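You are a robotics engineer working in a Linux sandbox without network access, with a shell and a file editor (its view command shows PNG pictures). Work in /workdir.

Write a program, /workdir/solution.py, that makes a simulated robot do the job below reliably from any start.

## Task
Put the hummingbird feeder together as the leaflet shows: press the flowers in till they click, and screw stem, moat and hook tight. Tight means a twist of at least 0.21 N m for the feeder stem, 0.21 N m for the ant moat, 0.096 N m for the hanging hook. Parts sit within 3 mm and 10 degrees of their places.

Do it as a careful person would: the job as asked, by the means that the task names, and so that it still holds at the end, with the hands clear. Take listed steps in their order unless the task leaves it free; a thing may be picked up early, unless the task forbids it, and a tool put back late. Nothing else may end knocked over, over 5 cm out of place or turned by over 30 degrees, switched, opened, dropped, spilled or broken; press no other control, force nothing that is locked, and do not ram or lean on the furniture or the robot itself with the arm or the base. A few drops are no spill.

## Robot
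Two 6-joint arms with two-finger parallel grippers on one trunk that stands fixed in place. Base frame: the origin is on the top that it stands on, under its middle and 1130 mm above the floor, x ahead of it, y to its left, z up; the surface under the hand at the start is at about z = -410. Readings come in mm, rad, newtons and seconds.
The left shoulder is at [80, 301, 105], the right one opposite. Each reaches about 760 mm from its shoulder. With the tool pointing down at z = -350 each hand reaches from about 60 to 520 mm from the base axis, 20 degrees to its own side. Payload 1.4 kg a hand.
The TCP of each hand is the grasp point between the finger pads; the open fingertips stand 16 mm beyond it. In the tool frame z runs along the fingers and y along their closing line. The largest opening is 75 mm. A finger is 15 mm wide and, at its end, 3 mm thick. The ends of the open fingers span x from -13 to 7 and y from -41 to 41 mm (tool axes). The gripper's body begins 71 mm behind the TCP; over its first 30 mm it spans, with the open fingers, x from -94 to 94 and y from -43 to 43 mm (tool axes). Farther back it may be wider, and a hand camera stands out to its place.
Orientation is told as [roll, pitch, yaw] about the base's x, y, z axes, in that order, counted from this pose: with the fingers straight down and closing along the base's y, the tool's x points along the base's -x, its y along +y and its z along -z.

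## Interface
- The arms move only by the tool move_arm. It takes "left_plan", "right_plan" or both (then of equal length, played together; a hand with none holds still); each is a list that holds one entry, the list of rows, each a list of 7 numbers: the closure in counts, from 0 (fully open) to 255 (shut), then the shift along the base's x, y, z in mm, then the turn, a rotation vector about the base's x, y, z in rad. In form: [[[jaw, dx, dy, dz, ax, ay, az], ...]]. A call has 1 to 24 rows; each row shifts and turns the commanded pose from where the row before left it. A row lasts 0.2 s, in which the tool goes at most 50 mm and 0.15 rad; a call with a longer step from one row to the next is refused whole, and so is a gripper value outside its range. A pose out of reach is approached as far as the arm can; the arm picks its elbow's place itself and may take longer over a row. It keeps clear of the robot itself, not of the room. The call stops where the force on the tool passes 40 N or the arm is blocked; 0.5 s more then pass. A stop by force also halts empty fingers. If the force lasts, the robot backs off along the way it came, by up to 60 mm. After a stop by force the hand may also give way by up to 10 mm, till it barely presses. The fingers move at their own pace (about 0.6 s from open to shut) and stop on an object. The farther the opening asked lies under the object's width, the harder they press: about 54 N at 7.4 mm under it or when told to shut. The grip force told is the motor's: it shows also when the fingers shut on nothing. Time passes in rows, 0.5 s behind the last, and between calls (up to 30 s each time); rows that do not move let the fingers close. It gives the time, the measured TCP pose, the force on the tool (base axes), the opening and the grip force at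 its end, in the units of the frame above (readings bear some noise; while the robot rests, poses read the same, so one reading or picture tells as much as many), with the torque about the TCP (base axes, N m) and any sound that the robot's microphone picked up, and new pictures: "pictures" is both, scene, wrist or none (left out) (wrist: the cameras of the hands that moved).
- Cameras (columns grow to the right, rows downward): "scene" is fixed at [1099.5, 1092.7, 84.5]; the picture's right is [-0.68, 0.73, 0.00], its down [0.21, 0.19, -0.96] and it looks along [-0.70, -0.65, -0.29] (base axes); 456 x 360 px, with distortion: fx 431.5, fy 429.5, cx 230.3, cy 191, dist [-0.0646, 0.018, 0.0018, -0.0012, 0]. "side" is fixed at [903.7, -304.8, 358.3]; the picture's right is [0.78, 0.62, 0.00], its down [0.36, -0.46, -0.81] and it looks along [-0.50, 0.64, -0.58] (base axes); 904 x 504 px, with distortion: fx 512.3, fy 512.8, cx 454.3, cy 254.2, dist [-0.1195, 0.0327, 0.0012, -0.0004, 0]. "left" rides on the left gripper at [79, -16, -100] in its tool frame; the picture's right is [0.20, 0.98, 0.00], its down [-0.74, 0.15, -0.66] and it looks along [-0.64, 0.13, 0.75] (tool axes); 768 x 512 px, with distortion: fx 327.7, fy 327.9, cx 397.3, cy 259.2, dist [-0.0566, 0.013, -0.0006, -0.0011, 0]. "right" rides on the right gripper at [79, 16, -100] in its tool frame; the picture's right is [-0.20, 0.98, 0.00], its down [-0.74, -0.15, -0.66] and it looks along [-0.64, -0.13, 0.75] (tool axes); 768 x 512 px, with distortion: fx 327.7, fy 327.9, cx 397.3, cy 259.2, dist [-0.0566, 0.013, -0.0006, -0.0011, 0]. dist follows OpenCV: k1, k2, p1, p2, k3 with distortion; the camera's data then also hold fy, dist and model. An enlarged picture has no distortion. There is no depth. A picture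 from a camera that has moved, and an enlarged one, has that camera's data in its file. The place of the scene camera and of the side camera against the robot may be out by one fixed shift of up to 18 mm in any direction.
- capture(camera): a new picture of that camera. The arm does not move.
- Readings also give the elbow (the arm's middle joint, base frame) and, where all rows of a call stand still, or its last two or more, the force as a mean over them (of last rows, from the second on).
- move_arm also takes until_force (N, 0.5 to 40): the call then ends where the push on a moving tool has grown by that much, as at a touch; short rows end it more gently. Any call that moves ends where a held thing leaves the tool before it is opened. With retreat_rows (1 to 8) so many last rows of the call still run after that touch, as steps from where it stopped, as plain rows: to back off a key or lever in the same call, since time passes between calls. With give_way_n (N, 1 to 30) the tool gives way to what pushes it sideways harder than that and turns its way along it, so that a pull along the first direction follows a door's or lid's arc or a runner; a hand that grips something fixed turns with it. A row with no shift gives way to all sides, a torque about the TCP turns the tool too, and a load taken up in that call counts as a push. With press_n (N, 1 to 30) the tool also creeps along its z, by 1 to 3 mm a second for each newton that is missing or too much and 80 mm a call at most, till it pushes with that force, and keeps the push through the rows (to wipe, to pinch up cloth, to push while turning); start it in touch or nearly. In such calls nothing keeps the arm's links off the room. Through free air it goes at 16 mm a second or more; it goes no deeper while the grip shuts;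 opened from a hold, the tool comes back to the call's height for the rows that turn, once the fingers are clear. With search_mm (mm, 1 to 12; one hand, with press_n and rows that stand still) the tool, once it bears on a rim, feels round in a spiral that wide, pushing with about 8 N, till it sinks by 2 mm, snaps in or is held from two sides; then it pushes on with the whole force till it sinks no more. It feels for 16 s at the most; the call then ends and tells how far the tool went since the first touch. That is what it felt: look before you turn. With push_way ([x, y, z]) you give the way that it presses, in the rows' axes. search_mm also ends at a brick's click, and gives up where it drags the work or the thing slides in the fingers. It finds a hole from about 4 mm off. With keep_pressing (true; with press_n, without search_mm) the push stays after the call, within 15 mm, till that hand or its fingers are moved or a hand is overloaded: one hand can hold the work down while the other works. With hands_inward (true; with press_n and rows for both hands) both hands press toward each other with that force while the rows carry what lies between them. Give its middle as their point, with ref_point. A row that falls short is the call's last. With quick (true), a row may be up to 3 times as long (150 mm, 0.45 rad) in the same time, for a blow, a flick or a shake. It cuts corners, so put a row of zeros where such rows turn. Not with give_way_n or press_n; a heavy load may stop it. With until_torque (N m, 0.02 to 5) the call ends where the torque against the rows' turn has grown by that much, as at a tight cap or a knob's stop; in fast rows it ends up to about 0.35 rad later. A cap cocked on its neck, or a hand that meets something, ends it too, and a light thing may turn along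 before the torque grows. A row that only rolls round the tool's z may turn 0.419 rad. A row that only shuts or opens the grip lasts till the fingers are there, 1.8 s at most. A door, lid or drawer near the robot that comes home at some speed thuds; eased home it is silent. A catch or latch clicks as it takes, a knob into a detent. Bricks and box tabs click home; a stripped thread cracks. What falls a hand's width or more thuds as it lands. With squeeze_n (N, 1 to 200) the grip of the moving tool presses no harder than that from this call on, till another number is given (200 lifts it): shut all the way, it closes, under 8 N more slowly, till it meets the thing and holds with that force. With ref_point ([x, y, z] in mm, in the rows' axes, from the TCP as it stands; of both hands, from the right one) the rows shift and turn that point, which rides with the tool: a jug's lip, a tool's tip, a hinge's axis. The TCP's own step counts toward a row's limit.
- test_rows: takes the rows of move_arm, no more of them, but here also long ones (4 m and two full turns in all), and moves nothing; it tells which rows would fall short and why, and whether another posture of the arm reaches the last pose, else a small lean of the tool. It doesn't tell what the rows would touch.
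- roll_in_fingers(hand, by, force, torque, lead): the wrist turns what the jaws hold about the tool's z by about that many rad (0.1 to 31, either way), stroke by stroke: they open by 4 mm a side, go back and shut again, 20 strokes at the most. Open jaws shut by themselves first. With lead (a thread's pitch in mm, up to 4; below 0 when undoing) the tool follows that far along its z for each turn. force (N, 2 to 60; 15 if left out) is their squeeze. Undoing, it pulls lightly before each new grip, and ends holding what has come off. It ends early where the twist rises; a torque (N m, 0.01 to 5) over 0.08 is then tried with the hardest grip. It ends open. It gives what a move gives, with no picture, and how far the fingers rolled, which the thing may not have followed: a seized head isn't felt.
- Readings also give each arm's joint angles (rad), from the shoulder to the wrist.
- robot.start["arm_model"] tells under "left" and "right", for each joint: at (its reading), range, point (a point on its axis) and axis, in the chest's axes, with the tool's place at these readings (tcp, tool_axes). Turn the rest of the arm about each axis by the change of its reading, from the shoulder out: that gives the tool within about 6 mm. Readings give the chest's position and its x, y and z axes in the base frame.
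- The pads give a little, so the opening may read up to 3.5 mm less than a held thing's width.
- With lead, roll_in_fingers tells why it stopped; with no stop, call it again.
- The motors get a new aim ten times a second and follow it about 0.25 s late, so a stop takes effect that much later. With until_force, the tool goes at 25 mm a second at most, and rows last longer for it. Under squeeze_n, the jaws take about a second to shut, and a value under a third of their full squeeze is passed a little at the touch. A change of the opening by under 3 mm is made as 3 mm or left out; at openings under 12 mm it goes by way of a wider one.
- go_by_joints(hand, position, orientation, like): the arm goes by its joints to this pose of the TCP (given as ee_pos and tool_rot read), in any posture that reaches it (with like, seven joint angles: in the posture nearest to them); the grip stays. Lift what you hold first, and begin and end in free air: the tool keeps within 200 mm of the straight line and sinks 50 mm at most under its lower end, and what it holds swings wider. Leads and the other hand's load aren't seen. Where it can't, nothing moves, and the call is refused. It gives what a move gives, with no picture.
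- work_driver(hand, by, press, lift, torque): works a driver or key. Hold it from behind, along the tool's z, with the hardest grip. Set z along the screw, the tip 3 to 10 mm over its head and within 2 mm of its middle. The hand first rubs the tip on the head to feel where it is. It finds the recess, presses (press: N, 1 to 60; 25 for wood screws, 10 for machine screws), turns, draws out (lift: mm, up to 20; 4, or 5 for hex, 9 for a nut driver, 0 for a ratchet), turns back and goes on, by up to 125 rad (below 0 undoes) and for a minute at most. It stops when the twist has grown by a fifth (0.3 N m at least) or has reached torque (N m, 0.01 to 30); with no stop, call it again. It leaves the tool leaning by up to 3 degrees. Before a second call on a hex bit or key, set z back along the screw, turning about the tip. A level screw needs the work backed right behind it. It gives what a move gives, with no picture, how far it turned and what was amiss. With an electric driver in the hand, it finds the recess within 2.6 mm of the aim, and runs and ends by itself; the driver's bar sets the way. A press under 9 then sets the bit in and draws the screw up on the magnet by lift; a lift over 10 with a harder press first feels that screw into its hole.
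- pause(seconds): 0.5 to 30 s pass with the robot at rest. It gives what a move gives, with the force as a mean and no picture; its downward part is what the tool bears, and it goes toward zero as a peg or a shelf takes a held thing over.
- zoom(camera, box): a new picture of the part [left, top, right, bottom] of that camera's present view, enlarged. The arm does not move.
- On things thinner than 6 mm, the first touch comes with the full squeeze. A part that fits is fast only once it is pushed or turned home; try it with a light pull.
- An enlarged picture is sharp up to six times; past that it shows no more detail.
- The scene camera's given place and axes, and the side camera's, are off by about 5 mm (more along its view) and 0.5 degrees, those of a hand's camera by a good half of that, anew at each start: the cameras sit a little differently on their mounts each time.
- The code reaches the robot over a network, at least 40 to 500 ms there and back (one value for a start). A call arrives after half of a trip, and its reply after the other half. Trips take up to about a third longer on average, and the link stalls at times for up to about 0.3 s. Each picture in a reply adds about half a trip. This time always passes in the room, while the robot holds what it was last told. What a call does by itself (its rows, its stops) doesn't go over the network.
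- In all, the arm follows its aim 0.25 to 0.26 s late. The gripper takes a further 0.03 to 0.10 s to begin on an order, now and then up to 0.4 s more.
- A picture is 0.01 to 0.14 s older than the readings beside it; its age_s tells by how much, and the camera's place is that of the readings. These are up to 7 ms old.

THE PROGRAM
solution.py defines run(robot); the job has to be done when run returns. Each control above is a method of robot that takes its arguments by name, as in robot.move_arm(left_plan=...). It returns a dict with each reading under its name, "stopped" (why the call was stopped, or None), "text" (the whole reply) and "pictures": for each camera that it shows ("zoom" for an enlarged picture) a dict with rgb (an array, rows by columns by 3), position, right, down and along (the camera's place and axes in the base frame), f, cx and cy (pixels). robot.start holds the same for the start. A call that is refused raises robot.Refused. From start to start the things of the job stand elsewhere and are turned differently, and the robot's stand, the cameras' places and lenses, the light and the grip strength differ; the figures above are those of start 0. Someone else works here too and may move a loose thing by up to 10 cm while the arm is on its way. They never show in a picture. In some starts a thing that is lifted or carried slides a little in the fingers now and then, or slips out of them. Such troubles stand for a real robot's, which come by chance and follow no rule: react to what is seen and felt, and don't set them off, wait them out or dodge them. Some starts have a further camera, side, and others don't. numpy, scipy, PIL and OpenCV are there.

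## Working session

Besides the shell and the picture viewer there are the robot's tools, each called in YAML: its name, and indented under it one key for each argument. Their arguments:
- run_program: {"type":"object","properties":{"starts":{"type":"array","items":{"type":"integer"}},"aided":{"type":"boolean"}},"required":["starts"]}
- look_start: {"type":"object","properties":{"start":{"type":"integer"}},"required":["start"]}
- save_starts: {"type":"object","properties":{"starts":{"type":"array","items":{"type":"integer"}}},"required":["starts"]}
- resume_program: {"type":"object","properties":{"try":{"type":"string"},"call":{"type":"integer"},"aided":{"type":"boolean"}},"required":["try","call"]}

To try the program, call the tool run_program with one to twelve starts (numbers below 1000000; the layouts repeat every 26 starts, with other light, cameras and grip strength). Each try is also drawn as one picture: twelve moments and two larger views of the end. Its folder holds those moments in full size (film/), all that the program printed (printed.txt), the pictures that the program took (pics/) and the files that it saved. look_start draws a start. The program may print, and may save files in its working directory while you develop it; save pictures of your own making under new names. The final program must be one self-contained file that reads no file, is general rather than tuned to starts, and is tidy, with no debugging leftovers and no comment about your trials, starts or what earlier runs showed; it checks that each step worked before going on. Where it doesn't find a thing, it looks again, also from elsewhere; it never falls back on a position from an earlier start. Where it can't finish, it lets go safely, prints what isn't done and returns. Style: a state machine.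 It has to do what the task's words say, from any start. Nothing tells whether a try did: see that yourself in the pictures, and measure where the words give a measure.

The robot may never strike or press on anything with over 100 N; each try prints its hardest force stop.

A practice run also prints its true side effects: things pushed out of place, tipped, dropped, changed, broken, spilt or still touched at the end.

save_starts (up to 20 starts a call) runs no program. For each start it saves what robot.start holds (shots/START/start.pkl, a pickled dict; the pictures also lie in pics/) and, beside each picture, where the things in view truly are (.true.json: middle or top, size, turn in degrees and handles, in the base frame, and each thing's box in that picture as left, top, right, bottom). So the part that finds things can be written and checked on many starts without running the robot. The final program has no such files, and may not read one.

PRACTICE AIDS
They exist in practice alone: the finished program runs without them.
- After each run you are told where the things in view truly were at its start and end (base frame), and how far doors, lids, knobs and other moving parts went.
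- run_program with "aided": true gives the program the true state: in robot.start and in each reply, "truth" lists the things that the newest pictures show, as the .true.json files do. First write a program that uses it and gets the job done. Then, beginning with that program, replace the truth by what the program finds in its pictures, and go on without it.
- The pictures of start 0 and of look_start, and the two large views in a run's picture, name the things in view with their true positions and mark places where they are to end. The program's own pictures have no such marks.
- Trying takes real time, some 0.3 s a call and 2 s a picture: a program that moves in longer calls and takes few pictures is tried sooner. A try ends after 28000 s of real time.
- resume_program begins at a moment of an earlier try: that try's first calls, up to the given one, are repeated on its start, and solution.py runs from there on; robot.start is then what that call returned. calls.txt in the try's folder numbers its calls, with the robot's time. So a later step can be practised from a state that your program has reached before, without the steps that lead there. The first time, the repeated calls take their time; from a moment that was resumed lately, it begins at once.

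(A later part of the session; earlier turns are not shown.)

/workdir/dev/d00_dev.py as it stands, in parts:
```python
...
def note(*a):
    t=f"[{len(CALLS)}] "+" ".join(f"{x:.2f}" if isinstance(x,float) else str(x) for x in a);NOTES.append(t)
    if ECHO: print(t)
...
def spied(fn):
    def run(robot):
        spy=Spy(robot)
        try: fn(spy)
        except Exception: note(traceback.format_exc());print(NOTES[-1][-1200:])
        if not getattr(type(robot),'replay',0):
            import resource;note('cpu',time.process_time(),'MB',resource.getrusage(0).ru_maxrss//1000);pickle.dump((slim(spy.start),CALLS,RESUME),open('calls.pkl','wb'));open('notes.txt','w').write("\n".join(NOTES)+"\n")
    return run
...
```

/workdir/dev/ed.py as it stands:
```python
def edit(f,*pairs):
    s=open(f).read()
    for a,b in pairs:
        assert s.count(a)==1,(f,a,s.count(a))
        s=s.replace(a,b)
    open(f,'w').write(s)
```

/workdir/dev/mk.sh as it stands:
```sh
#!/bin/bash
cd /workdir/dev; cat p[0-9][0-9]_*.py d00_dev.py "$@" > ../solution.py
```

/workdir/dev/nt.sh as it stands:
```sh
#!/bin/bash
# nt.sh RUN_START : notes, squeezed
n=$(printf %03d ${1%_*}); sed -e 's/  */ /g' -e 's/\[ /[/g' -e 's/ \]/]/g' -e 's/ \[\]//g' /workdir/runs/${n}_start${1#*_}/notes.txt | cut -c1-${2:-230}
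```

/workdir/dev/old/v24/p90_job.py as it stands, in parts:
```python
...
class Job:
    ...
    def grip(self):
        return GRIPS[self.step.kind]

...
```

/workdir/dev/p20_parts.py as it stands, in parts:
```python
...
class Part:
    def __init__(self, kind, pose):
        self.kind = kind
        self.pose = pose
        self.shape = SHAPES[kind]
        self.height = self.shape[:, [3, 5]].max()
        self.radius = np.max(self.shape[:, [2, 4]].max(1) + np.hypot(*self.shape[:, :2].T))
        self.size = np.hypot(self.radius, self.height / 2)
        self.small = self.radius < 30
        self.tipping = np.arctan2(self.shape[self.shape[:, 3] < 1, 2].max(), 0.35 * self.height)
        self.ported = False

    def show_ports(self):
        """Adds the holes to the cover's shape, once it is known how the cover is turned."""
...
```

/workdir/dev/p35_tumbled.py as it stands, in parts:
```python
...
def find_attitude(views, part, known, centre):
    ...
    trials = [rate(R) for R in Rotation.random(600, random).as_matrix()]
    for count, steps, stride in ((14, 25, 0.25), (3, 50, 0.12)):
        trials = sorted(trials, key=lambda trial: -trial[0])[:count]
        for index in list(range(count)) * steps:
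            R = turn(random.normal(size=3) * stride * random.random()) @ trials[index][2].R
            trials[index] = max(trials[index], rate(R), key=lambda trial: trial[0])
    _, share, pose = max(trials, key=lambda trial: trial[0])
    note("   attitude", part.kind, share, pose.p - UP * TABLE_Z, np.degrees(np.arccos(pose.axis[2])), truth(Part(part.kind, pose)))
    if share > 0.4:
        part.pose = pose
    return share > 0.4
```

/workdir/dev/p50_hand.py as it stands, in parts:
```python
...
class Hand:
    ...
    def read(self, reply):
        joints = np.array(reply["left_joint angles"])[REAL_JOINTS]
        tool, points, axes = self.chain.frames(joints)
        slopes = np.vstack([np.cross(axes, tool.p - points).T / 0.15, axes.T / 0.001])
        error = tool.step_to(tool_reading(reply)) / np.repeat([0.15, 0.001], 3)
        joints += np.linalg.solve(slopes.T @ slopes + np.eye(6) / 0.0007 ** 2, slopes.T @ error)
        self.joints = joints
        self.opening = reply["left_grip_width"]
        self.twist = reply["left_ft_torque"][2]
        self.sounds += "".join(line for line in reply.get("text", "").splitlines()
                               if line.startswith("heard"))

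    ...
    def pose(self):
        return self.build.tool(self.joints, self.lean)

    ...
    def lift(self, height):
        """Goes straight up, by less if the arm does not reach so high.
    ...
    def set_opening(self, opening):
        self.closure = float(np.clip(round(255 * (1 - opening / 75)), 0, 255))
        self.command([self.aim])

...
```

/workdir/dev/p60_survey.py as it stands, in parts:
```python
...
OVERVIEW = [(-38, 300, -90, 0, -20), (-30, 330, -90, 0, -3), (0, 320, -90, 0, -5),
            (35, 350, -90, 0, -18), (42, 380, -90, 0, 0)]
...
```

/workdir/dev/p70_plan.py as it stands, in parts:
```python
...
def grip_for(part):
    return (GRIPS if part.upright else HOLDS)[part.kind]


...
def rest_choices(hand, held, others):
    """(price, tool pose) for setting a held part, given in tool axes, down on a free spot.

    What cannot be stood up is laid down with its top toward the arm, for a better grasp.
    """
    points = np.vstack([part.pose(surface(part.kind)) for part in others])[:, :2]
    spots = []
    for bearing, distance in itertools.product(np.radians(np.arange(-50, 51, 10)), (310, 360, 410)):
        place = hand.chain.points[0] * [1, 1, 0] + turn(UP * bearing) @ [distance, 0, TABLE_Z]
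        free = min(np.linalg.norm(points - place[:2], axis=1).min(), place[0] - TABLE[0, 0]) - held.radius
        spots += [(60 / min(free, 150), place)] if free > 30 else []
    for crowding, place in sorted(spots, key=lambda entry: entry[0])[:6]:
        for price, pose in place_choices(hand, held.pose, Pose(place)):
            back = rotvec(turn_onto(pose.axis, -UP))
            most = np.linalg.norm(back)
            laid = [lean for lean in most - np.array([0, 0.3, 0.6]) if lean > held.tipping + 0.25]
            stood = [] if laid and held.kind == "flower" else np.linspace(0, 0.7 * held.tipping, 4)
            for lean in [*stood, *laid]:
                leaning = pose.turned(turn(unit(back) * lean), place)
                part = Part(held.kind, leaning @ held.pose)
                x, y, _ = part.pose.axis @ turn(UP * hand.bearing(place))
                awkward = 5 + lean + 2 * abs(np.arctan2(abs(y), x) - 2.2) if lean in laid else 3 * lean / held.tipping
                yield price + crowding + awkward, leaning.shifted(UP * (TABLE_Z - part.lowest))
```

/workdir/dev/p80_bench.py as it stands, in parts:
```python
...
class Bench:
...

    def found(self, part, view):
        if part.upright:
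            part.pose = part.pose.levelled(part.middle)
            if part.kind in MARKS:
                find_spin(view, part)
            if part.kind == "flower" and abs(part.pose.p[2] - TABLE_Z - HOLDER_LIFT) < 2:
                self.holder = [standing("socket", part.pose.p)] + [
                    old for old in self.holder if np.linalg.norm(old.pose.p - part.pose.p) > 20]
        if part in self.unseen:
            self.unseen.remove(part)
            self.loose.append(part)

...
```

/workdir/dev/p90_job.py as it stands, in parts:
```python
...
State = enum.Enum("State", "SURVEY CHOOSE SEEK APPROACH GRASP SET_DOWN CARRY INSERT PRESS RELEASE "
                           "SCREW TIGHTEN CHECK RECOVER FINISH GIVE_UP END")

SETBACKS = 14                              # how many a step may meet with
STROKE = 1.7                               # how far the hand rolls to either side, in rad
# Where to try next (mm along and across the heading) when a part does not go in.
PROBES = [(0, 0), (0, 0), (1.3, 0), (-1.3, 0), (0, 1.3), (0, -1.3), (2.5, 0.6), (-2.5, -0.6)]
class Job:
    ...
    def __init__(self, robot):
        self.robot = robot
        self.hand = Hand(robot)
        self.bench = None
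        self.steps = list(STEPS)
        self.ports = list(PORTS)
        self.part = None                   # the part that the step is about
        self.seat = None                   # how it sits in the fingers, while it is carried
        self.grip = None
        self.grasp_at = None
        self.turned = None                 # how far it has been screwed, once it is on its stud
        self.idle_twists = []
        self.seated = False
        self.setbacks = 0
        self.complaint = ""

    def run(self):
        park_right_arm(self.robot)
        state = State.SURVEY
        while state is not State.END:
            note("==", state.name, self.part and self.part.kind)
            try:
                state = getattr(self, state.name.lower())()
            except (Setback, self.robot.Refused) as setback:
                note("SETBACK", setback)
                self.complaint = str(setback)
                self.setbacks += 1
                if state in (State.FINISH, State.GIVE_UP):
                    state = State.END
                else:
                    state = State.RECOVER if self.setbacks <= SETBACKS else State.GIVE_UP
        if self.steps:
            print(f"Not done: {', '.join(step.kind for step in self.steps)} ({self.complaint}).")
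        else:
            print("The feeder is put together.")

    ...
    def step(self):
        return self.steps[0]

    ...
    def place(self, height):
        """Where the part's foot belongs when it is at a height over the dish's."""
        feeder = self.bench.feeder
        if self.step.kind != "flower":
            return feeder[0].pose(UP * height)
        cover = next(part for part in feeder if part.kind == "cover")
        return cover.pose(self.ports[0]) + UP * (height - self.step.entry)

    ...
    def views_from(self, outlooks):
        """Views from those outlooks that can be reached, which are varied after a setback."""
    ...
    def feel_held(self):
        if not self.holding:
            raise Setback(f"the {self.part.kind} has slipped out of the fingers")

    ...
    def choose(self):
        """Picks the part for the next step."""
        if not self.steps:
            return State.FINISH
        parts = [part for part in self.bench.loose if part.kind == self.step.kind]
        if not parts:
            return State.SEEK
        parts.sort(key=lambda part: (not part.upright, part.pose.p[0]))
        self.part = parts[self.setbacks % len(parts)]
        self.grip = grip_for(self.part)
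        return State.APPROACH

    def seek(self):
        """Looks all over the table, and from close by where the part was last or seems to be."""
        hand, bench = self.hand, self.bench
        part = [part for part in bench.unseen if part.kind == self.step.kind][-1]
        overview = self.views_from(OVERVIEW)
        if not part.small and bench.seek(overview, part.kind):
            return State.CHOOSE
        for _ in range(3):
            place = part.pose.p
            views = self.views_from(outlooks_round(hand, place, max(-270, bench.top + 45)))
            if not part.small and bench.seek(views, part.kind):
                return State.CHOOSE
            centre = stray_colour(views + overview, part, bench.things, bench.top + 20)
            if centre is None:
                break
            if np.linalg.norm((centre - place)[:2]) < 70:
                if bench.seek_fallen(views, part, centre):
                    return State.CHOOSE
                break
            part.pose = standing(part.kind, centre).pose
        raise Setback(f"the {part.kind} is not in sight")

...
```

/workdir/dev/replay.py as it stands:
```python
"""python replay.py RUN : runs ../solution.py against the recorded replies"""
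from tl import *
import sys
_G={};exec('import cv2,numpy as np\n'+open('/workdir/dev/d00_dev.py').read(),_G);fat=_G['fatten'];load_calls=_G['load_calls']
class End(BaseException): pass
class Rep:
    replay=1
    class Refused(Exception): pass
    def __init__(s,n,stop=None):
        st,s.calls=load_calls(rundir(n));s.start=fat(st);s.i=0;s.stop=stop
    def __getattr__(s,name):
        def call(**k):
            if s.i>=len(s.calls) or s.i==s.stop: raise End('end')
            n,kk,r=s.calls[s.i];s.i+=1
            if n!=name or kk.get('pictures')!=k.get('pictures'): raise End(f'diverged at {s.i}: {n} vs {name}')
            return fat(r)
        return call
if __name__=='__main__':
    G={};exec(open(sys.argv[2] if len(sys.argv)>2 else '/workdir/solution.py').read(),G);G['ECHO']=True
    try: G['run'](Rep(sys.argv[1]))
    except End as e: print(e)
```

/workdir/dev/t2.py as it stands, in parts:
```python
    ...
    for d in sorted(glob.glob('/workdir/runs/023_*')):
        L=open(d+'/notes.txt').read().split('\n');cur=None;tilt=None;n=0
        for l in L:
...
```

```bash
cd /workdir/dev; for s in 1 3 6 8 12 17 20 22; do echo "=== $s"; ./nt.sh 25_$s 170 | grep -E "DROP|SETBACK|RECOVERED|FAILED|attitude|Traceback|Error" | head -60; done
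```

```text
=== 1
[94] DROP flower 0.60
[96] SETBACK the flower has slipped out of the fingers
[158] DROP flower 0.30
[160] SETBACK the flower has slipped out of the fingers
[214] DROP flower 0.00
[216] SETBACK the flower has slipped out of the fingers
[267] DROP stem 0.00
[269] SETBACK the stem has slipped out of the fingers
[293] SETBACK the stem is not in sight
[317] SETBACK the stem is not in sight
[341] SETBACK the stem is not in sight
[365] SETBACK the stem is not in sight
[389] SETBACK the stem is not in sight
[413] SETBACK the stem is not in sight
[437] SETBACK the stem is not in sight
[461] SETBACK the stem is not in sight
[485] SETBACK the stem is not in sight
[488] FAILED stem the stem is not in sight
[500] DROP moat 0.00
[502] SETBACK the moat has slipped out of the fingers
[525] attitude moat 0.73456544 [441.36 -6.54 4.02] 1.70 T(446 3 z0 y76 t0)
[536] RECOVERED moat 1 T(446 4 z41 y75 t0)
[559] DROP hook 0.00
[561] SETBACK the hook has slipped out of the fingers
[592] attitude hook 0.6081442 [324.89 418.44 9.06] 70.69 T(492 421 z-22 y11 t100)
[601] SETBACK the fingers missed the hook
[613] SETBACK the fingers missed the hook
[625] SETBACK the fingers missed the hook
[637] SETBACK the fingers missed the hook
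[644] SETBACK the hook is not where it was
[668] attitude hook 0.72465855 [388.65 381.01 16.03] 94.37 T(492 421 z-22 y11 t100)
[680] SETBACK the fingers missed the hook
[687] SETBACK the hand cannot get at the hook
[692] SETBACK the hand cannot get at the hook
[697] SETBACK the hand cannot get at the hook
[700] FAILED hook the hand cannot get at the hook
=== 3
[96] DROP flower 0.60
[98] SETBACK the flower has slipped out of the fingers
[183] DROP flower 0.30
[185] SETBACK the flower has slipped out of the fingers
[240] DROP flower 0.30
[242] SETBACK the flower has slipped out of the fingers
[294] DROP stem 0.00
[296] SETBACK the stem has slipped out of the fingers
[319] attitude stem 0.4666283 [430.74 266.58 0.39] 1.80 T(432 266 z0 y57 t0)
[330] RECOVERED stem 1 T(434 266 z45 y57 t1)
[372] DROP moat 0.30
[374] SETBACK the moat has slipped out of the fingers
[397] attitude moat 0.7969668 [382.53 260.78 0.43] 1.17 T(382 259 z0 y125 t0)
[409] RECOVERED moat 2 T(383 260 z41 y125 t1)
[431] DROP hook 0.30
[433] SETBACK the hook has slipped out of the fingers
[464] attitude hook 0.38976684 [345.44 433.74 11.93] 99.36 T(403 335 z0 y8 t0)
[464] SETBACK the hook is not in sight
[488] attitude hook 0.72573406 [343.77 436.8 16.63] 104.45 T(403 335 z0 y8 t0)
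[497] SETBACK the fingers missed the hook
[509] SETBACK the fingers missed the hook
[522] SETBACK the fingers missed the hook
[534] SETBACK the fingers missed the hook
[549] SETBACK the fingers missed the hook
[561] SETBACK the fingers missed the hook
[573] SETBACK the fingers missed the hook
[589] SETBACK the fingers missed the hook
[592] FAILED hook the fingers missed the hook
=== 6
[97] DROP flower 1.00
[99] SETBACK the flower has slipped out of the fingers
[125] SETBACK the hand does not come to its place
[164] DROP flower 1.00
[166] SETBACK the flower has slipped out of the fingers
[193] SETBACK the arm was stopped on its way
[204] SETBACK the hand does not come to its place
[217] SETBACK the flower is not where it was
[246] SETBACK the arm was stopped on its way
[281] SETBACK the arm was stopped on its way
[291] SETBACK the arm was stopped on its way
[320] SETBACK the arm was stopped on its way
[330] FAILED flower the arm was stopped on its way
[334] SETBACK the flower is not where it was
[352] DROP flower 1.00
[354] SETBACK the flower has slipped out of the fingers
[381] SETBACK the arm was stopped on its way
[394] SETBACK the flower is not where it was
[402] SETBACK the flower is not where it was
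[432] attitude flower 0.94805217 [387.13 340.85 28.26] 6.82 T(385 350 z29 y131 t0)
[453] SETBACK the feeder is not where it was
[466] SETBACK the feeder is not where it was
[479] SETBACK the feeder is not where it was
[490] SETBACK the flower is not where it was
[493] FAILED flower the flower is not where it was
[506] DROP stem 0.30
[508] SETBACK the stem has slipped out of the fingers
[538] SETBACK the arm was stopped on its way
[561] attitude stem 0.6842144 [303.82 624.63 5.72] 27.41 T(477 284 z0 y64 t0)
[565] SETBACK the stem is not where it was
[587] attitude stem 0.6262228 [301.06 620.42 6.22] 29.76 T(477 284 z0 y64 t0)
[591] SETBACK the stem is not where it was
[613] attitude stem 0.63759416 [295.76 577.18 79.35] 143.73 T(477 284 z0 y64 t0)
[619] SETBACK the stem is not where it was
[642] attitude stem 0.61429685 [306.22 609.08 0.71] 3.24 T(477 284 z0 y64 t0)
[646] SETBACK the stem is not where it was
[668] attitude stem 0.65387684 [315.36 570.22 68.93] 134.16 T(477 284 z0 y64 t0)
[672] SETBACK the stem is not where it was
[695] attitude stem 0.53348714 [275.97 600.3 62.86] 121.38 T(477 284 z0 y64 t0)
[699] SETBACK the stem is not where it was
[722] attitude stem 0.62121767 [280.74 603.57 34.12] 104.63 T(477 284 z0 y64 t0)
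[723] SETBACK the hand cannot get at the stem
[728] SETBACK the hand cannot get at the stem
[730] FAILED stem the hand cannot get at the stem
[746] DROP moat 0.00
[748] SETBACK the moat has slipped out of the fingers
[780] attitude moat 0.6873402 [268.73 584.89 34.9] 110.66 T(461 -8 z5 y41 t90)
[789] SETBACK the fingers missed the moat
[796] SETBACK the moat is not where it was
[819] attitude moat 0.79989433 [282.29 553.31 39.46] 130.07 T(461 -8 z5 y41 t90)
[820] SETBACK the hand cannot get at the moat
[825] SETBACK the hand cannot get at the moat
[829] SETBACK the hand cannot get at the moat
[833] SETBACK the hand cannot get at the moat
[837] SETBACK the hand cannot get at the moat
[841] SETBACK the hand cannot get at the moat
[845] SETBACK the hand cannot get at the moat
[847] FAILED moat the hand cannot get at the moat
[865] DROP hook 0.30
[867] SETBACK the hook has slipped out of the fingers
=== 8
[93] DROP flower 0.00
[95] SETBACK the flower has slipped out of the fingers
[162] DROP flower 0.00
[164] SETBACK the flower has slipped out of the fingers
[207] SETBACK the flower is not where it was
[225] DROP flower 0.30
[227] SETBACK the flower has slipped out of the fingers
[285] DROP stem 0.30
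[287] SETBACK the stem has slipped out of the fingers
[310] attitude stem 0.563281 [472.58 317.24 0.43] 1.99 T(476 314 z0 y99 t0)
[321] RECOVERED stem 1 T(473 314 z41 y99 t1)
[342] DROP moat 0.00
[344] SETBACK the moat has slipped out of the fingers
[367] attitude moat 0.8181264 [446.77 -0.12 6.15] 1.70 T(447 -3 z0 y71 t0)
[378] RECOVERED moat 1 T(447 0 z39 y71 t1)
[403] DROP hook 0.30
[405] SETBACK the hook has slipped out of the fingers
[435] attitude hook 0.40894446 [320.84 463.69 13.21] 96.87 T(396 292 z0 y25 t0)
[444] SETBACK the fingers missed the hook
[451] SETBACK the hook is not where it was
[474] attitude hook 0.6580294 [325.5 470.22 14.53] 100.26 T(396 292 z0 y25 t0)
[480] SETBACK the hook is not where it was
[503] attitude hook 0.67091227 [326.89 469.99 11.83] 98.96 T(396 292 z0 y25 t0)
[507] SETBACK the hook is not where it was
[530] attitude hook 0.6621296 [329.48 470.01 10.08] 90.59 T(396 292 z0 y25 t0)
[534] SETBACK the hook is not where it was
[557] attitude hook 0.76236326 [320.77 468.14 55.95] 159.77 T(396 292 z0 y25 t0)
[561] SETBACK the hook is not where it was
[584] attitude hook 0.59987587 [323.55 465.81 19.02] 104.14 T(396 292 z0 y25 t0)
[590] SETBACK the hook is not where it was
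[614] attitude hook 0.6710329 [328.38 470.52 11.26] 95.88 T(396 292 z0 y25 t0)
[618] SETBACK the hook is not where it was
[641] attitude hook 0.6113244 [325.81 467.55 16.86] 99.94 T(396 292 z0 y25 t0)
[647] SETBACK the hook is not where it was
[650] FAILED hook the hook is not where it was
=== 12
[93] DROP flower 0.00
[95] SETBACK the flower has slipped out of the fingers
[165] DROP flower 0.00
[167] SETBACK the flower has slipped out of the fingers
[218] SETBACK the flower is not where it was
[235] DROP flower 0.60
[237] SETBACK the flower has slipped out of the fingers
[293] DROP stem 0.30
[295] SETBACK the stem has slipped out of the fingers
[318] attitude stem 0.39890465 [528.07 305.5 16.53] 94.23 T(564 322 z-36 y106 t92)
[318] SETBACK the stem is not in sight
[349] attitude stem 0.75228167 [529.82 312.19 13.27] 91.32 T(564 322 z-36 y106 t92)
[389] attitude stem 0.6494643 [334.21 528.2 13.9] 92.23 T(285 563 z-36 y-127 t92)
[426] attitude stem 0.7350684 [284.65 495.27 14.23] 92.46 T(229 512 z-36 y-106 t92)
[465] attitude stem 0.75507873 [292.09 490.82 17.34] 94.87 T(236 512 z-36 y-105 t92)
[504] attitude stem 0.7334874 [293.83 494.69 13.5] 91.94 T(238 514 z-36 y47 t92)
[542] attitude stem 0.35294494 [296.25 491.14 30.09] 105.04 T(239 520 z-36 y-63 t92)
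[542] SETBACK the stem is not in sight
[565] attitude stem 0.67968243 [296.35 501.45 13.47] 91.96 T(239 520 z-36 y-63 t92)
[603] attitude stem 0.6089056 [296.45 503.9 17.38] 94.90 T(241 524 z-36 y-107 t92)
[642] attitude stem 0.720922 [294.77 496.23 17.64] 95.14 T(238 517 z-36 y-108 t92)
[680] attitude stem 0.7047348 [299.06 498.52 14.87] 92.99 T(243 519 z-36 y-108 t92)
[694] SETBACK the arm was stopped on its way
[697] FAILED stem the arm was stopped on its way
[730] DROP moat 0.00
[732] SETBACK the moat has slipped out of the fingers
[755] attitude moat 0.9131548 [335.76 533.46 0.33] 0.91 T(323 535 z0 y135 t0)
[766] RECOVERED moat 2 T(325 537 z40 y135 t0)
[788] DROP hook 0.30
[790] SETBACK the hook has slipped out of the fingers
[821] attitude hook 0.23517485 [341.7 413.85 12.92] 39.89 T(456 287 z-22 y-112 t100)
[821] SETBACK the hook is not in sight
[859] SETBACK the hook is not in sight
[890] attitude hook 0.24580419 [339.44 412.67 6.07] 38.98 T(456 287 z-22 y-112 t100)
[890] SETBACK the hook is not in sight
[928] SETBACK the hook is not in sight
[959] attitude hook 0.27696544 [315.37 387.38 49.99] 145.53 T(456 287 z-22 y-112 t100)
[959] SETBACK the hook is not in sight
[983] attitude hook 0.38075757 [321.19 389.52 65.94] 151.53 T(456 287 z-22 y-112 t100)
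[983] SETBACK the hook is not in sight
[1014] attitude hook 0.6174706 [442.1 294.27 16.72] 104.73 T(456 287 z-22 y-112 t100)
[1061] attitude hook 0.34241065 [342.43 413.78 5.72] 35.93 T(449 337 z-22 y16 t100)
[1061] SETBACK the hook is not in sight
[1085] attitude hook 0.30018365 [339.55 420.81 6.42] 41.78 T(449 337 z-22 y16 t100)
[1085] SETBACK the hook is not in sight
[1088] FAILED hook the hook is not in sight
=== 17
[96] DROP flower 0.60
[98] SETBACK the flower has slipped out of the fingers
[147] DROP flower 0.00
[149] SETBACK the flower has slipped out of the fingers
[201] SETBACK the hand does not come to its place
[220] DROP flower 1.00
[222] SETBACK the flower has slipped out of the fingers
[246] SETBACK the arm was stopped on its way
[275] SETBACK the arm was stopped on its way
[285] SETBACK the arm was stopped on its way
[314] SETBACK the arm was stopped on its way
[325] SETBACK the arm was stopped on its way
[340] SETBACK the flower is not where it was
[343] FAILED flower the flower is not where it was
[356] DROP stem 0.30
[358] SETBACK the stem has slipped out of the fingers
[387] attitude stem 0.4371843 [403. 230.75 20.26] 97.16 T(385 196 z-36 y-35 t92)
[419] RECOVERED stem 2 T(424 240 z42 y-136 t1)
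[431] SETBACK the moat is not where it was
[461] attitude moat 0.45941862 [416.73 93.24 3.06] 8.37 T(428 98 z0 y74 t0)
[476] DROP moat 0.00
[478] SETBACK the moat has slipped out of the fingers
[501] attitude moat 0.78057224 [430.82 80.77 5.43] 2.35 T(438 88 z0 y80 t0)
[513] RECOVERED moat 2 T(436 87 z40 y80 t1)
[513] SETBACK there is no room to set the moat down
[515] SETBACK there is no room to set the moat down
[517] RECOVERED moat 4 T(435 88 z105 y80 t2)
[517] SETBACK there is no room to set the moat down
[519] RECOVERED moat 5 T(436 87 z107 y80 t2)
[519] SETBACK there is no room to set the moat down
[521] SETBACK there is no room to set the moat down
[522] RECOVERED moat 7 T(439 85 z109 y80 t2)
[522] SETBACK there is no room to set the moat down
[524] RECOVERED moat 8 T(441 84 z108 y80 t2)
[524] SETBACK there is no room to set the moat down
[526] SETBACK there is no room to set the moat down
[529] FAILED moat there is no room to set the moat down
[543] DROP hook 0.00
[545] SETBACK the hook has slipped out of the fingers
[576] attitude hook 0.680722 [327.89 373.28 51.89] 147.84 T(404 342 z-18 y116 t90)
[587] SETBACK the fingers missed the hook
[599] SETBACK the fingers missed the hook
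[611] SETBACK the fingers missed the hook
[625] SETBACK the hook has slipped out of the fingers
[649] attitude hook 0.49416384 [316.36 385.78 39.42] 22.87 T(400 345 z-22 y126 t100)
[658] SETBACK the fingers missed the hook
[670] SETBACK the fingers missed the hook
[682] SETBACK the fingers missed the hook
[694] SETBACK the fingers missed the hook
[706] SETBACK the fingers missed the hook
[709] FAILED hook the fingers missed the hook
=== 20
[97] DROP flower 0.60
[99] SETBACK the flower has slipped out of the fingers
[158] DROP flower 0.00
[160] SETBACK the flower has slipped out of the fingers
[227] SETBACK the flower is not where it was
[245] DROP flower 1.00
[247] SETBACK the flower has slipped out of the fingers
[306] DROP stem 0.30
[308] SETBACK the stem has slipped out of the fingers
[331] attitude stem 0.389552 [512.14 345.45 18.4] 95.74 T(551 371 z-36 y122 t92)
[331] SETBACK the stem is not in sight
[362] attitude stem 0.5030187 [509.91 345.7 17.74] 95.23 T(551 371 z-36 y122 t92)
[401] attitude stem 0.54399085 [286.86 569.71 17.52] 95.02 T(245 593 z-36 y-112 t92)
[439] attitude stem 0.7366657 [295.4 499.69 12.99] 90.13 T(251 517 z-36 y-106 t92)
[479] attitude stem 0.46805546 [300.32 496.42 26.1] 101.86 T(311 452 z-36 y121 t92)
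[517] attitude stem 0.68338376 [288.66 496.92 15.33] 93.31 T(244 516 z-36 y67 t92)
[555] attitude stem 0.46104392 [293.94 501.57 17.43] 94.97 T(251 521 z-36 y49 t92)
[594] attitude stem 0.767801 [305.76 498.37 15.8] 93.68 T(312 452 z-36 y-174 t92)
[632] attitude stem 0.59310585 [306.73 492.29 13.46] 91.72 T(315 447 z-36 y-170 t92)
[670] attitude stem 0.5932093 [302.97 494.26 13.38] 91.77 T(311 445 z-36 y-170 t92)
[708] attitude stem 0.630908 [303.16 492.8 13.44] 91.79 T(310 446 z-36 y-170 t92)
[746] attitude stem 0.7107342 [296.86 489.16 15.18] 93.27 T(303 443 z-36 y-173 t92)
[784] attitude stem 0.7101019 [292.89 487.81 19.78] 96.80 T(299 442 z-36 y-174 t92)
[822] attitude stem 0.74657327 [296.72 487.84 15.2] 93.22 T(304 441 z-36 y-173 t92)
[860] attitude stem 0.5805733 [299.62 493.42 14.66] 92.83 T(305 443 z-36 y-173 t92)
[898] attitude stem 0.61058843 [295.66 488.18 13.5] 91.82 T(301 443 z-36 y-177 t92)
[936] attitude stem 0.67980546 [299. 491.66 13.33] 91.78 T(306 445 z-36 y-176 t92)
[974] attitude stem 0.76682377 [297.05 492.81 15.78] 93.65 T(303 446 z-36 y74 t92)
[1012] attitude stem 0.64165634 [301.08 491.73 14.09] 92.34 T(308 445 z-36 y49 t92)
[1048] attitude stem 0.5811672 [298.61 488.52 16.96] 94.59 T(308 444 z-36 y39 t92)
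[1086] attitude stem 0.68454003 [297.64 489.34 18.25] 95.57 T(304 443 z-36 y17 t92)
[1124] attitude stem 0.66087097 [291.82 485.28 13.69] 92.09 T(298 441 z-36 y9 t92)
[1162] attitude stem 0.6853335 [299.51 490.56 15.03] 93.13 T(307 444 z-36 y11 t92)
[1200] attitude stem 0.76120144 [298.22 489.01 15.78] 93.66 T(305 443 z-36 y10 t92)
[1238] attitude stem 0.5740327 [303.52 493.84 13.32] 91.41 T(311 445 z-36 y17 t92)
[1276] attitude stem 0.61013085 [294.78 487.39 13.58] 91.97 T(301 442 z-36 y11 t92)
[1314] attitude stem 0.552534 [298.18 489.05 15.29] 93.30 T(307 443 z-36 y12 t92)
[1353] attitude stem 0.7630553 [297.91 486.89 16.42] 94.15 T(305 442 z-36 y11 t92)
[1391] attitude stem 0.6623104 [296.07 490.05 13.61] 91.98 T(301 444 z-36 y8 t92)
[1429] attitude stem 0.5491933 [304.19 493.26 13.45] 91.95 T(314 445 z-36 y14 t92)
[1468] attitude stem 0.6658023 [301.06 490.52 13.88] 92.26 T(309 444 z-36 y14 t92)
[1506] attitude stem 0.7433424 [302.87 490.06 14.8] 92.90 T(312 444 z-36 y20 t92)
[1544] attitude stem 0.71493953 [293.69 488.17 17.04] 94.65 T(299 442 z-36 y9 t92)
[1582] attitude stem 0.76525503 [292.89 487.1 17.88] 95.32 T(298 441 z-36 y8 t92)
[1620] attitude stem 0.5940142 [295.98 493.29 13.2] 91.10 T(299 441 z-36 y7 t92)
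[1658] attitude stem 0.61996895 [297.75 489.67 15.3] 93.30 T(302 444 z-36 y7 t92)
[1696] attitude stem 0.65154546 [301.98 490.41 16.65] 94.41 T(312 444 z-36 y11 t92)
[1734] attitude stem 0.77252096 [295.8 488.66 16.02] 93.88 T(303 442 z-36 y8 t92)
[1772] attitude stem 0.6330407 [302.72 488.97 16.2] 94.03 T(311 443 z-36 y10 t92)
[1812] attitude stem 0.65678066 [291.56 485.3 18.74] 95.99 T(300 440 z-36 y7 t92)
[1850] attitude stem 0.6522617 [300.75 489.18 19.16] 96.28 T(310 443 z-36 y10 t92)
[1888] attitude stem 0.7141166 [306.31 489.55 17.35] 94.95 T(317 445 z-36 y13 t92)
[1926] attitude stem 0.70717686 [293.51 489.3 15.] 93.09 T(299 443 z-36 y6 t92)
[1964] attitude stem 0.75771433 [292.78 489.79 15.59] 93.58 T(299 443 z-36 y5 t92)
[2002] attitude stem 0.5201342 [299.08 491.98 13.09] 90.79 T(309 441 z-36 y10 t92)
[2041] attitude stem 0.6416796 [298.9 484.07 13.5] 91.84 T(307 440 z-36 y9 t92)
[2079] attitude stem 0.6178852 [304.41 490.78 16.34] 94.15 T(315 445 z-36 y12 t92)
[2117] attitude stem 0.7663159 [297.49 488.66 16.91] 94.63 T(304 442 z-36 y7 t92)
[2155] attitude stem 0.59415 [306.56 490.06 14.44] 92.72 T(317 445 z-36 y12 t92)
[2196] attitude stem 0.5516456 [299.67 492.34 14.16] 92.40 T(309 443 z-36 y11 t92)
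=== 22
[93] DROP flower 0.60
[95] SETBACK the flower has slipped out of the fingers
[153] DROP flower 0.60
[155] SETBACK the flower has slipped out of the fingers
[216] DROP flower 0.30
[218] SETBACK the flower has slipped out of the fingers
[270] DROP stem 0.30
[272] SETBACK the stem has slipped out of the fingers
[295] attitude stem 0.4319557 [491.59 352.55 0.61] 2.80 T(499 354 z0 y59 t0)
[308] RECOVERED stem 1 T(497 354 z41 y59 t1)
[330] DROP moat 0.30
[332] SETBACK the moat has slipped out of the fingers
[355] attitude moat 0.5924635 [442.56 110.56 3.4] 9.34 T(447 108 z3 y101 t7)
[369] RECOVERED moat 1 T(449 106 z44 y107 t2)
[393] DROP hook 0.30
[395] SETBACK the hook has slipped out of the fingers
[426] attitude hook 0.39211753 [336.67 413.71 3.73] 22.94 T(493 266 z-22 y-149 t100)
[426] SETBACK the hook is not in sight
[450] attitude hook 0.47693548 [339.34 413.01 4.13] 25.26 T(493 266 z-22 y-149 t100)
[461] SETBACK there is no room to set the hook down
[463] SETBACK there is no room to set the hook down
[465] SETBACK there is no room to set the hook down
[467] SETBACK there is no room to set the hook down
[497] attitude hook 0.7888527 [469.61 288.76 18.73] 106.79 T(493 266 z-22 y-149 t100)
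[536] attitude hook 0.7174974 [328.78 448.83 12.12] 99.79 T(344 421 z-22 y-165 t100)
[575] attitude hook 0.82872766 [317.75 458.38 13.19] 97.57 T(298 468 z-22 y75 t100)
[613] attitude hook 0.92585784 [317.29 459.49 11.99] 99.42 T(297 468 z-22 y74 t100)
[652] attitude hook 0.72325134 [319.62 462.28 12.35] 100.07 T(299 471 z-22 y75 t100)
[690] attitude hook 0.8387301 [315.38 460.76 12.35] 99.30 T(295 469 z-22 y77 t100)
[730] attitude hook 0.87534714 [317.91 459.51 16.81] 103.94 T(298 469 z-22 y75 t100)
[768] attitude hook 0.76541775 [317. 463.69 14.13] 100.99 T(297 471 z-22 y80 t100)
[807] attitude hook 0.87423474 [317.63 461.27 12.72] 99.69 T(297 471 z-22 y74 t100)
[852] attitude hook 0.7090154 [453.54 461.95 10.02] 90.07 T(297 469 z-22 y73 t100)
[853] SETBACK the hand cannot get at the hook
[856] FAILED hook the hand cannot get at the hook
```

```bash
cd /workdir/dev; ./nt.sh 25_20 200 | awk -F'[][]' '$2>=330 && $2<=520' | grep -v "  down\| down " | head -90
```

```text
[331] votes stem 0.19 [524. 364. -384.]
[331] attitude stem 0.389552 [512.14 345.45 18.4] 95.74 T(551 371 z-36 y122 t92)
[331] SETBACK the stem is not in sight
[331] == RECOVER stem
[335] == CHOOSE stem
[335] == SEEK stem
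[355] votes stem 0.18 [539. 358. -404.]
[362] votes stem 0.20 [542. 361. -404.]
[362] attitude stem 0.5030187 [509.91 345.7 17.74] 95.23 T(551 371 z-36 y122 t92)
[362] == CHOOSE stem
[362] == APPROACH stem
[366] tumbled [-0.12 -0.13 -2.43] 0.77
[366] look 80 [-0.12 -0.13 -2.43] 120.28 yaw 22.01 tilt 20.00 T(551 371 z-36 y122 t92)
[368] tumbled [-0.84 -0.34 -0.42] 0.80
[368] look 25 [-0.84 -0.34 -0.42] 120.52 yaw 22.77 tilt 20.00 T(551 371 z-36 y122 t92)
[368] == GRASP stem
[370] at grasp [0.61 -0.35 0.09] T(551 371 z-36 y122 t92)
[371] closed 8.60 T(551 372 z-36 y122 t92)
[373] held 3 0.93 [-0.1 -0.53 0.01] [-0.04 0.09] T(551 372 z4 y122 t93) [510.06 346.48 56.04]
[373] == SET_DOWN stem
[377] set -1 [292.52 577.03 12.76] 78.97 tilt 34.38 T(251 598 z-25 y-123 t79)
[378] set 2 [292.37 576.06 12.2] 78.91 tilt 34.38 T(251 597 z-26 y-123 t79)
[381] left T(245 593 z-36 y-112 t92)
[381] == CHOOSE stem
[381] == SEEK stem
[401] votes stem 0.30 [269. 571. -392.]
[401] attitude stem 0.54399085 [286.86 569.71 17.52] 95.02 T(245 593 z-36 y-112 t92)
[401] == CHOOSE stem
[401] == APPROACH stem
[405] tumbled [2.36 0.43 -5.34] 0.70
[405] look 80 [2.36 0.43 -5.34] -117.92 yaw -85.64 tilt -5.00 T(245 593 z-36 y-112 t92)
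[407] tumbled [0.31 -0.19 -1.37] 0.70
[407] look 25 [0.31 -0.19 -1.37] -116.79 yaw -83.89 tilt -5.00 T(245 593 z-36 y-112 t92)
[407] == GRASP stem
[409] at grasp [0.69 0.71 0.66] T(245 593 z-36 y-112 t92)
[410] closed 8.60 T(246 593 z-36 y-113 t92)
[412] held 3 0.92 [0.24 0.1 0.] [0.26 0.51] T(246 594 z7 y-113 t92) [290.57 570.79 54.55]
[412] == SET_DOWN stem
[415] set -1 [297.84 498.6 10.26] 62.06 tilt -34.38 T(258 515 z-13 y-151 t63)
[416] set 2 [298.57 498.59 9.86] 61.90 tilt -34.38 T(258 515 z-14 y-151 t62)
[417] set 5 [298.32 498.83 9.56] 61.63 tilt -34.38 T(259 515 z-13 y-151 t62)
[420] left T(251 517 z-36 y-106 t92)
[420] == CHOOSE stem
[420] == SEEK stem
[439] votes stem 0.23 [275. 508. -404.]
[439] attitude stem 0.7366657 [295.4 499.69 12.99] 90.13 T(251 517 z-36 y-106 t92)
[439] == CHOOSE stem
[439] == APPROACH stem
[443] tumbled [2.04 -0.53 -2.04] 0.85
[443] look 80 [2.04 -0.53 -2.04] 70.86 yaw -69.84 tilt -5.00 T(251 517 z-36 y-106 t92)
[445] tumbled [0.13 -0.51 -0.21] 0.82
[445] look 25 [0.13 -0.51 -0.21] 72.30 yaw -68.78 tilt -5.00 T(251 517 z-36 y-106 t92)
[445] == GRASP stem
[448] at grasp [0.82 0.94 -0.62] T(251 517 z-36 y-106 t92)
[449] closed 8.60 T(251 517 z-36 y-106 t92)
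[451] held 3 0.88 [-0.06 0.04 0.] [0.12 0.33] T(251 517 z8 y-107 t92) [298.02 498.79 55.41]
[451] == SET_DOWN stem
[455] set -1 [297.15 499.16 10.21] 61.84 tilt -34.38 T(304 459 z-12 y-36 t63)
[456] set 2 [297.45 499.99 8.6] 61.84 tilt -34.38 T(304 459 z-14 y-36 t63)
[457] set 5 [297.48 499.74 8.47] 61.38 tilt -34.38 T(305 460 z-14 y-36 t62)
[460] left T(311 452 z-36 y121 t92)
[460] == CHOOSE stem
[460] == SEEK stem
[479] votes stem 0.27 [311. 481. -404.]
[479] attitude stem 0.46805546 [300.32 496.42 26.1] 101.86 T(311 452 z-36 y121 t92)
[479] == CHOOSE stem
[479] == APPROACH stem
[483] tumbled [5.03 3.68 -2.83] 0.73
[483] look 80 [5.03 3.68 -2.83] 18.72 yaw 72.42 tilt 20.00 T(311 452 z-36 y121 t92)
[485] tumbled [-0.48 0.84 -2.14] 0.75
[485] look 25 [-0.48 0.84 -2.14] 17.66 yaw 68.30 tilt 15.00 T(311 452 z-36 y121 t92)
[485] == GRASP stem
[487] at grasp [-0.9 -0.68 1.11] T(311 452 z-36 y121 t92)
[488] closed 8.60 T(315 453 z-36 y-179 t92)
[490] held 3 0.75 [1.11 -0.28 0.] [-0.64 -0.02] T(315 453 z6 y-178 t92) [310.37 501. 63.85]
[490] held 12 0.94 [0.49 -0.93 -8.55] [-7.59 -1.11] T(315 453 z6 y-178 t92) [309.74 500.36 55.31]
[490] == SET_DOWN stem
[494] set -1 [297.98 497.62 8.92] 42.55 tilt -34.38 T(267 510 z-3 y140 t43)
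[495] set 2 [297.94 497.86 8.35] 42.23 tilt -34.38 T(268 511 z-3 y140 t43)
[498] left T(244 516 z-36 y67 t92)
[498] == CHOOSE stem
[498] == SEEK stem
[517] votes stem 0.27 [266. 511. -404.]
[517] attitude stem 0.68338376 [288.66 496.92 15.33] 93.31 T(244 516 z-36 y67 t92)
[517] == CHOOSE stem
[517] == APPROACH stem
```

```bash
cd /workdir/dev; for r in $(ls -d ../runs/*/ | xargs -n1 basename); do if [ -f ../runs/$r/notes.txt ] && [ "${r:0:3}" -lt 25 ] 2>/dev/null; then grep -H -B3 "slipped" ../runs/$r/notes.txt | sed -e 's/  */ /g' -e 's#../runs/##' -e 's#/notes.txt##' | cut -c1-190; fi; done | head -70
```

```text
(no output)
```

```bash
cd /workdir/dev; ls ../runs | tr '\n' ' '; echo; for f in ../runs/02[0-4]*/notes.txt ../runs/01*/notes.txt; do grep -H -B4 "LOST" $f | sed -e 's/  */ /g' -e 's#../runs/##' -e 's#/notes.txt##' | cut -c1-190; done | head -70
```

```text
001_start0 004_start0 005_start0 006_start0 006_start31 007_start0 007_start29 007_start58 007_start87 008_start0 008_start29 009_start0 009_start29 010_start0 011_start0 012_start0 013_start0 014_start0 014_start57 015_start0 016_start0 016_start83 017_start0 018_start0 019_start0 020_start0 020_start29 021_start29 022_start1 022_start10 022_start11 022_start12 022_start2 022_start3 022_start4 022_start5 022_start6 022_start7 022_start8 022_start9 023_start12 023_start13 023_start14 023_start15 023_start16 023_start17 023_start18 023_start19 023_start20 023_start21 023_start22 023_start24 024_start104 024_start105 024_start106 024_start107 024_start108 024_start109 024_start110 024_start111 025_start1 025_start12 025_start17 025_start20 025_start22 025_start3 025_start6 025_start8 
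022_start12-[58] closed 2.70 T(292 136 z0 y93 t0)
022_start12-[59] ! ['stopped in row 6 (left hand): the held thing left the tool; the commanded pose is now the measured one']
022_start12-[59] SETBACK the arm was stopped on its way
022_start12-[59] == RECOVER ring
022_start12:[60] LOST T(289 134 z0 y92 t0) [264.03 53.91 65.95]
023_start12-[130] closed 27.00 T(276 591 z0 y83 t0)
023_start12-[131] ! ['stopped in row 6 (left hand): the held thing left the tool; the commanded pose is now the measured one']
023_start12-[131] SETBACK the arm was stopped on its way
023_start12-[131] == RECOVER cover
023_start12:[132] LOST T(275 594 z0 y83 t0) [292.36 590.4 70.04]
--
023_start12-[157] == CARRY cover
023_start12-[158] ! ['stopped in row 5 (left hand): the held thing left the tool; the commanded pose is now the measured one']
023_start12-[158] SETBACK the arm was stopped on its way
023_start12-[158] == RECOVER cover
023_start12:[159] LOST T(261 600 z0 y83 t0) [289.39 593.18 148.17]
--
023_start12-[184] closed 27.00 T(261 600 z0 y83 t0)
023_start12-[185] ! ['stopped in row 6 (left hand): the held thing left the tool; the commanded pose is now the measured one']
023_start12-[185] SETBACK the arm was stopped on its way
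023_start12-[185] == RECOVER cover
023_start12:[186] LOST T(261 601 z0 y83 t0) [278.85 603.2 71.58]
023_start18-[738] closed 3.10 T(520 319 z0 y94 t1)
023_start18-[739] ! ['stopped in row 6 (left hand): the held thing left the tool; the commanded pose is now the measured one']
023_start18-[739] SETBACK the arm was stopped on its way
023_start18-[739] == RECOVER hook
023_start18:[740] LOST T(523 320 z0 y93 t0) [524.53 319.71 99.59]
```

```bash
cd /workdir/dev; mkdir -p old/v25; cp p*.py old/v25/; python - <<'E'
from ed import edit
edit('p70_plan.py',
("spots += [(60 / min(free, 150), place)] if free > 30 else []","spots += [(40 / min(free, 100) + max(0, 390 - place[0]) / 30, place)] if free > 25 else []"),
("sorted(spots, key=lambda entry: entry[0])[:6]","sorted(spots, key=lambda entry: entry[0])[:12]"),
("(310, 360, 410)","(320, 360, 400, 440)"))
edit('p50_hand.py',("        self.joints = joints\n","        self.joints = joints\n        self.clock = reply[\"t\"]\n"))
edit('p20_parts.py',("        self.ported = False\n","        self.ported = False\n        self.tries = 0\n"))
edit('p90_job.py',
('''SETBACKS = 14                              # how many a step may meet with
''','''SETBACKS = 14                              # how many a step may meet with
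TIME_LIMIT = 6000.0                        # seconds for the whole job
'''),
('''                if state in (State.FINISH, State.GIVE_UP):
                    state = State.END
                else:
                    state = State.RECOVER if self.setbacks <= SETBACKS else State.GIVE_UP
''','''                state = State.END if state in (State.FINISH, State.GIVE_UP) else State.RECOVER
            if state is not State.END and (self.setbacks > SETBACKS or self.hand.clock > TIME_LIMIT):
                state = State.GIVE_UP
'''),
('''        self.complaint = ""
''','''        self.complaint = "the time is up"
'''),
('''        parts = [part for part in self.bench.loose if part.kind == self.step.kind]
        if not parts:
            return State.SEEK
        parts.sort(key=lambda part: (not part.upright, part.pose.p[0]))
        self.part = parts[self.setbacks % len(parts)]
        self.grip = grip_for(self.part)
''','''        parts, missing = ([part for part in group if part.kind == self.step.kind]
                          for group in (self.bench.loose, self.bench.unseen))
        if not parts or (missing and self.setbacks % 3 == 1):
            return State.SEEK
        self.part = min(parts, key=lambda part: (
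            part.tries, not self.bench.lies_on_feeder(part), not part.upright, part.pose.p[0]))
        self.part.tries += 1
        self.grip = grip_for(self.part)
'''),
('''        """Picks the part for the next step."""''','''        """Picks the part for the next step; one that has gone missing is sought first."""'''),
('''        overview = self.views_from(OVERVIEW)
        if not part.small and bench.seek(overview, part.kind):
''','''        maybe_upright = not part.small or self.setbacks % 2
        overview = self.views_from(OVERVIEW)
        if maybe_upright and part.kind != "flower" and bench.seek(overview, part.kind):
'''),
('''            if not part.small and bench.seek(views, part.kind):
''','''            if not part.small and bench.seek(views, part.kind):
'''),
('''        self.setbacks += 1
        hand.lift(60)
''','''        self.setbacks += 1
        self.complaint = f"the {part.kind} cannot be held straight"
        hand.lift(60)
'''))
edit('p80_bench.py',('''    def found(self, part, view):
''','''    def lies_on_feeder(self, part):
        return np.linalg.norm((part.middle - self.feeder[0].middle)[:2]) < 90

    def found(self, part, view):
'''))
edit('p35_tumbled.py',('''    if share > 0.4:
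        part.pose = pose
    return share > 0.4''','''    if share > 0.35:
        part.pose = pose
    return share > 0.35'''))
E
grep -n "def seek" -A24 p90_job.py; for s in 8 12 20; do echo == $s; ./nt.sh 25_$s 170 | grep -B8 -m1 "flower is not where"; done
```

```text
186:    def seek(self):
187-        """Looks all over the table, and from close by where the part was last or seems to be."""
188-        hand, bench = self.hand, self.bench
189-        part = [part for part in bench.unseen if part.kind == self.step.kind][-1]
190-        maybe_upright = not part.small or self.setbacks % 2
191-        overview = self.views_from(OVERVIEW)
192-        if maybe_upright and part.kind != "flower" and bench.seek(overview, part.kind):
193-            return State.CHOOSE
194-        for _ in range(3):
195-            place = part.pose.p
196-            views = self.views_from(outlooks_round(hand, place, max(-270, bench.top + 45)))
197-            if not part.small and bench.seek(views, part.kind):
198-                return State.CHOOSE
199-            centre = stray_colour(views + overview, part, bench.things, bench.top + 20)
200-            if centre is None:
201-                break
202-            if np.linalg.norm((centre - place)[:2]) < 70:
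203-                if bench.seek_fallen(views, part, centre):
204-                    return State.CHOOSE
205-                break
206-            part.pose = standing(part.kind, centre).pose
207-        raise Setback(f"the {part.kind} is not in sight")
208-
209-    def approach(self):
210-        """Brings the open hand over the part, looking at it from high up and then from close by."""
== 8
[200] == CHECK flower
[201] feeder 0 False 4 0.96 873 [0.81 -1.25 0.01] 0.06 T(318 309 z0 y77 t0)
[201] check 0.93 [-0.02 0.31 -0.] [0.38 -0.76] 0.72 T(357 304 z29 y16 t0) T(318 309 z0 y77 t0)
[201] == CHOOSE None
[201] == APPROACH flower
[204] down [1.15 0.84 0.6] [1. 1. -1. 3. 2. 1.] [-1. 1. -1. -1. -1. -1.]
[205] look 80 [-2.69 -0.26 -0.03] -10.33 yaw 15.99 tilt 15.00 T(409 502 z11 y64 t56)
[206] down [-0.13 -0.1 -0.26] [1. 0. 0. 0. 4. 2.] [-1. 1. -1. -1. -1. -1.]
[207] SETBACK the flower is not where it was
== 12
[211] == CHECK flower
[212] feeder 0 False 4 0.85 826 [0.67 -1.35 0.01] 0.02 T(315 333 z0 y92 t0)
[212] check 0.84 [-0.34 -0.04 -0.] [1.34 0.5] 0.75 T(340 364 z29 y26 t0) T(315 333 z0 y92 t0)
[212] == CHOOSE None
[212] == APPROACH flower
[215] down [0.79 0.89 0.3] [-0. -0. 1. 2. -1. 1.] [-1. 1. -1. -1. -1. -1.]
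[216] look 80 [1.64 0.67 -0.1] -16.87 yaw 23.40 tilt 15.00 T(422 474 z5 y67 t19)
[217] down [0.44 -0.27 0.01] [0. 0. -1. 4. 2. 1.] [-1. 1. -1. -1. -1. -1.]
[218] SETBACK the flower is not where it was
== 20
[220] == CHECK flower
[221] feeder 0 False 4 0.87 780 [-0.23 -1. 0.02] 0.35 T(342 323 z0 y109 t0)
[221] check 0.88 [-0.19 -0.05 0.] [0.45 0.6] 0.75 T(382 323 z29 y54 t0) T(342 323 z0 y109 t0)
[221] == CHOOSE None
[221] == APPROACH flower
[224] down [0. -0.2 -0.56] [3. -3. -3. 7. 4. -0.] [-1. 1. -1. -1. -1. -1.]
[225] look 80 [-0.81 -1.21 -0.] -16.98 yaw -9.39 tilt 15.00 T(403 489 z7 y111 t34)
[226] down [0.43 0.42 -0.73] [3. -2. -1. 3. 4. 0.] [-1. 1. -1. -1. -1. -1.]
[227] SETBACK the flower is not where it was
```

```bash
cd /workdir/dev; cat > dx.py <<'E'
class Dropper(Job):
    def __init__(s,robot):
        super().__init__(robot)
        s.rng=np.random.default_rng(int(robot.start['right_ee_pos'][0]*10)+int(abs(robot.start['left_ee_pos'][1])*10))
        s.drops={int(s.rng.integers(5,11)),int(s.rng.choice([4,4,2,2,1,1,3]))}
    def carry(s):
        hand=s.hand
        if len(s.steps) in s.drops:
            s.drops.remove(len(s.steps));more=s.rng.choice([0,0,30,70])
            if more: hand.lift(more)
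            note('DROP',s.step.kind,more)
            hand.set_opening(s.grip.opening);hand.set_opening(0);s.feel_held()
        return super().carry()
TIME_LIMIT=3300
run=spied(lambda robot:(Dropper if 'truth' in robot.start else Job)(robot).run())
E
./mk.sh dx.py; timeout 500 python replay.py 23_14 2>&1 | tail -3 | cut -c1-200; cat dv.py
```

```text
[208] == CARRY flower
[208] DROP flower 0
diverged at 211: capture vs move_arm
run=spied(run)
```

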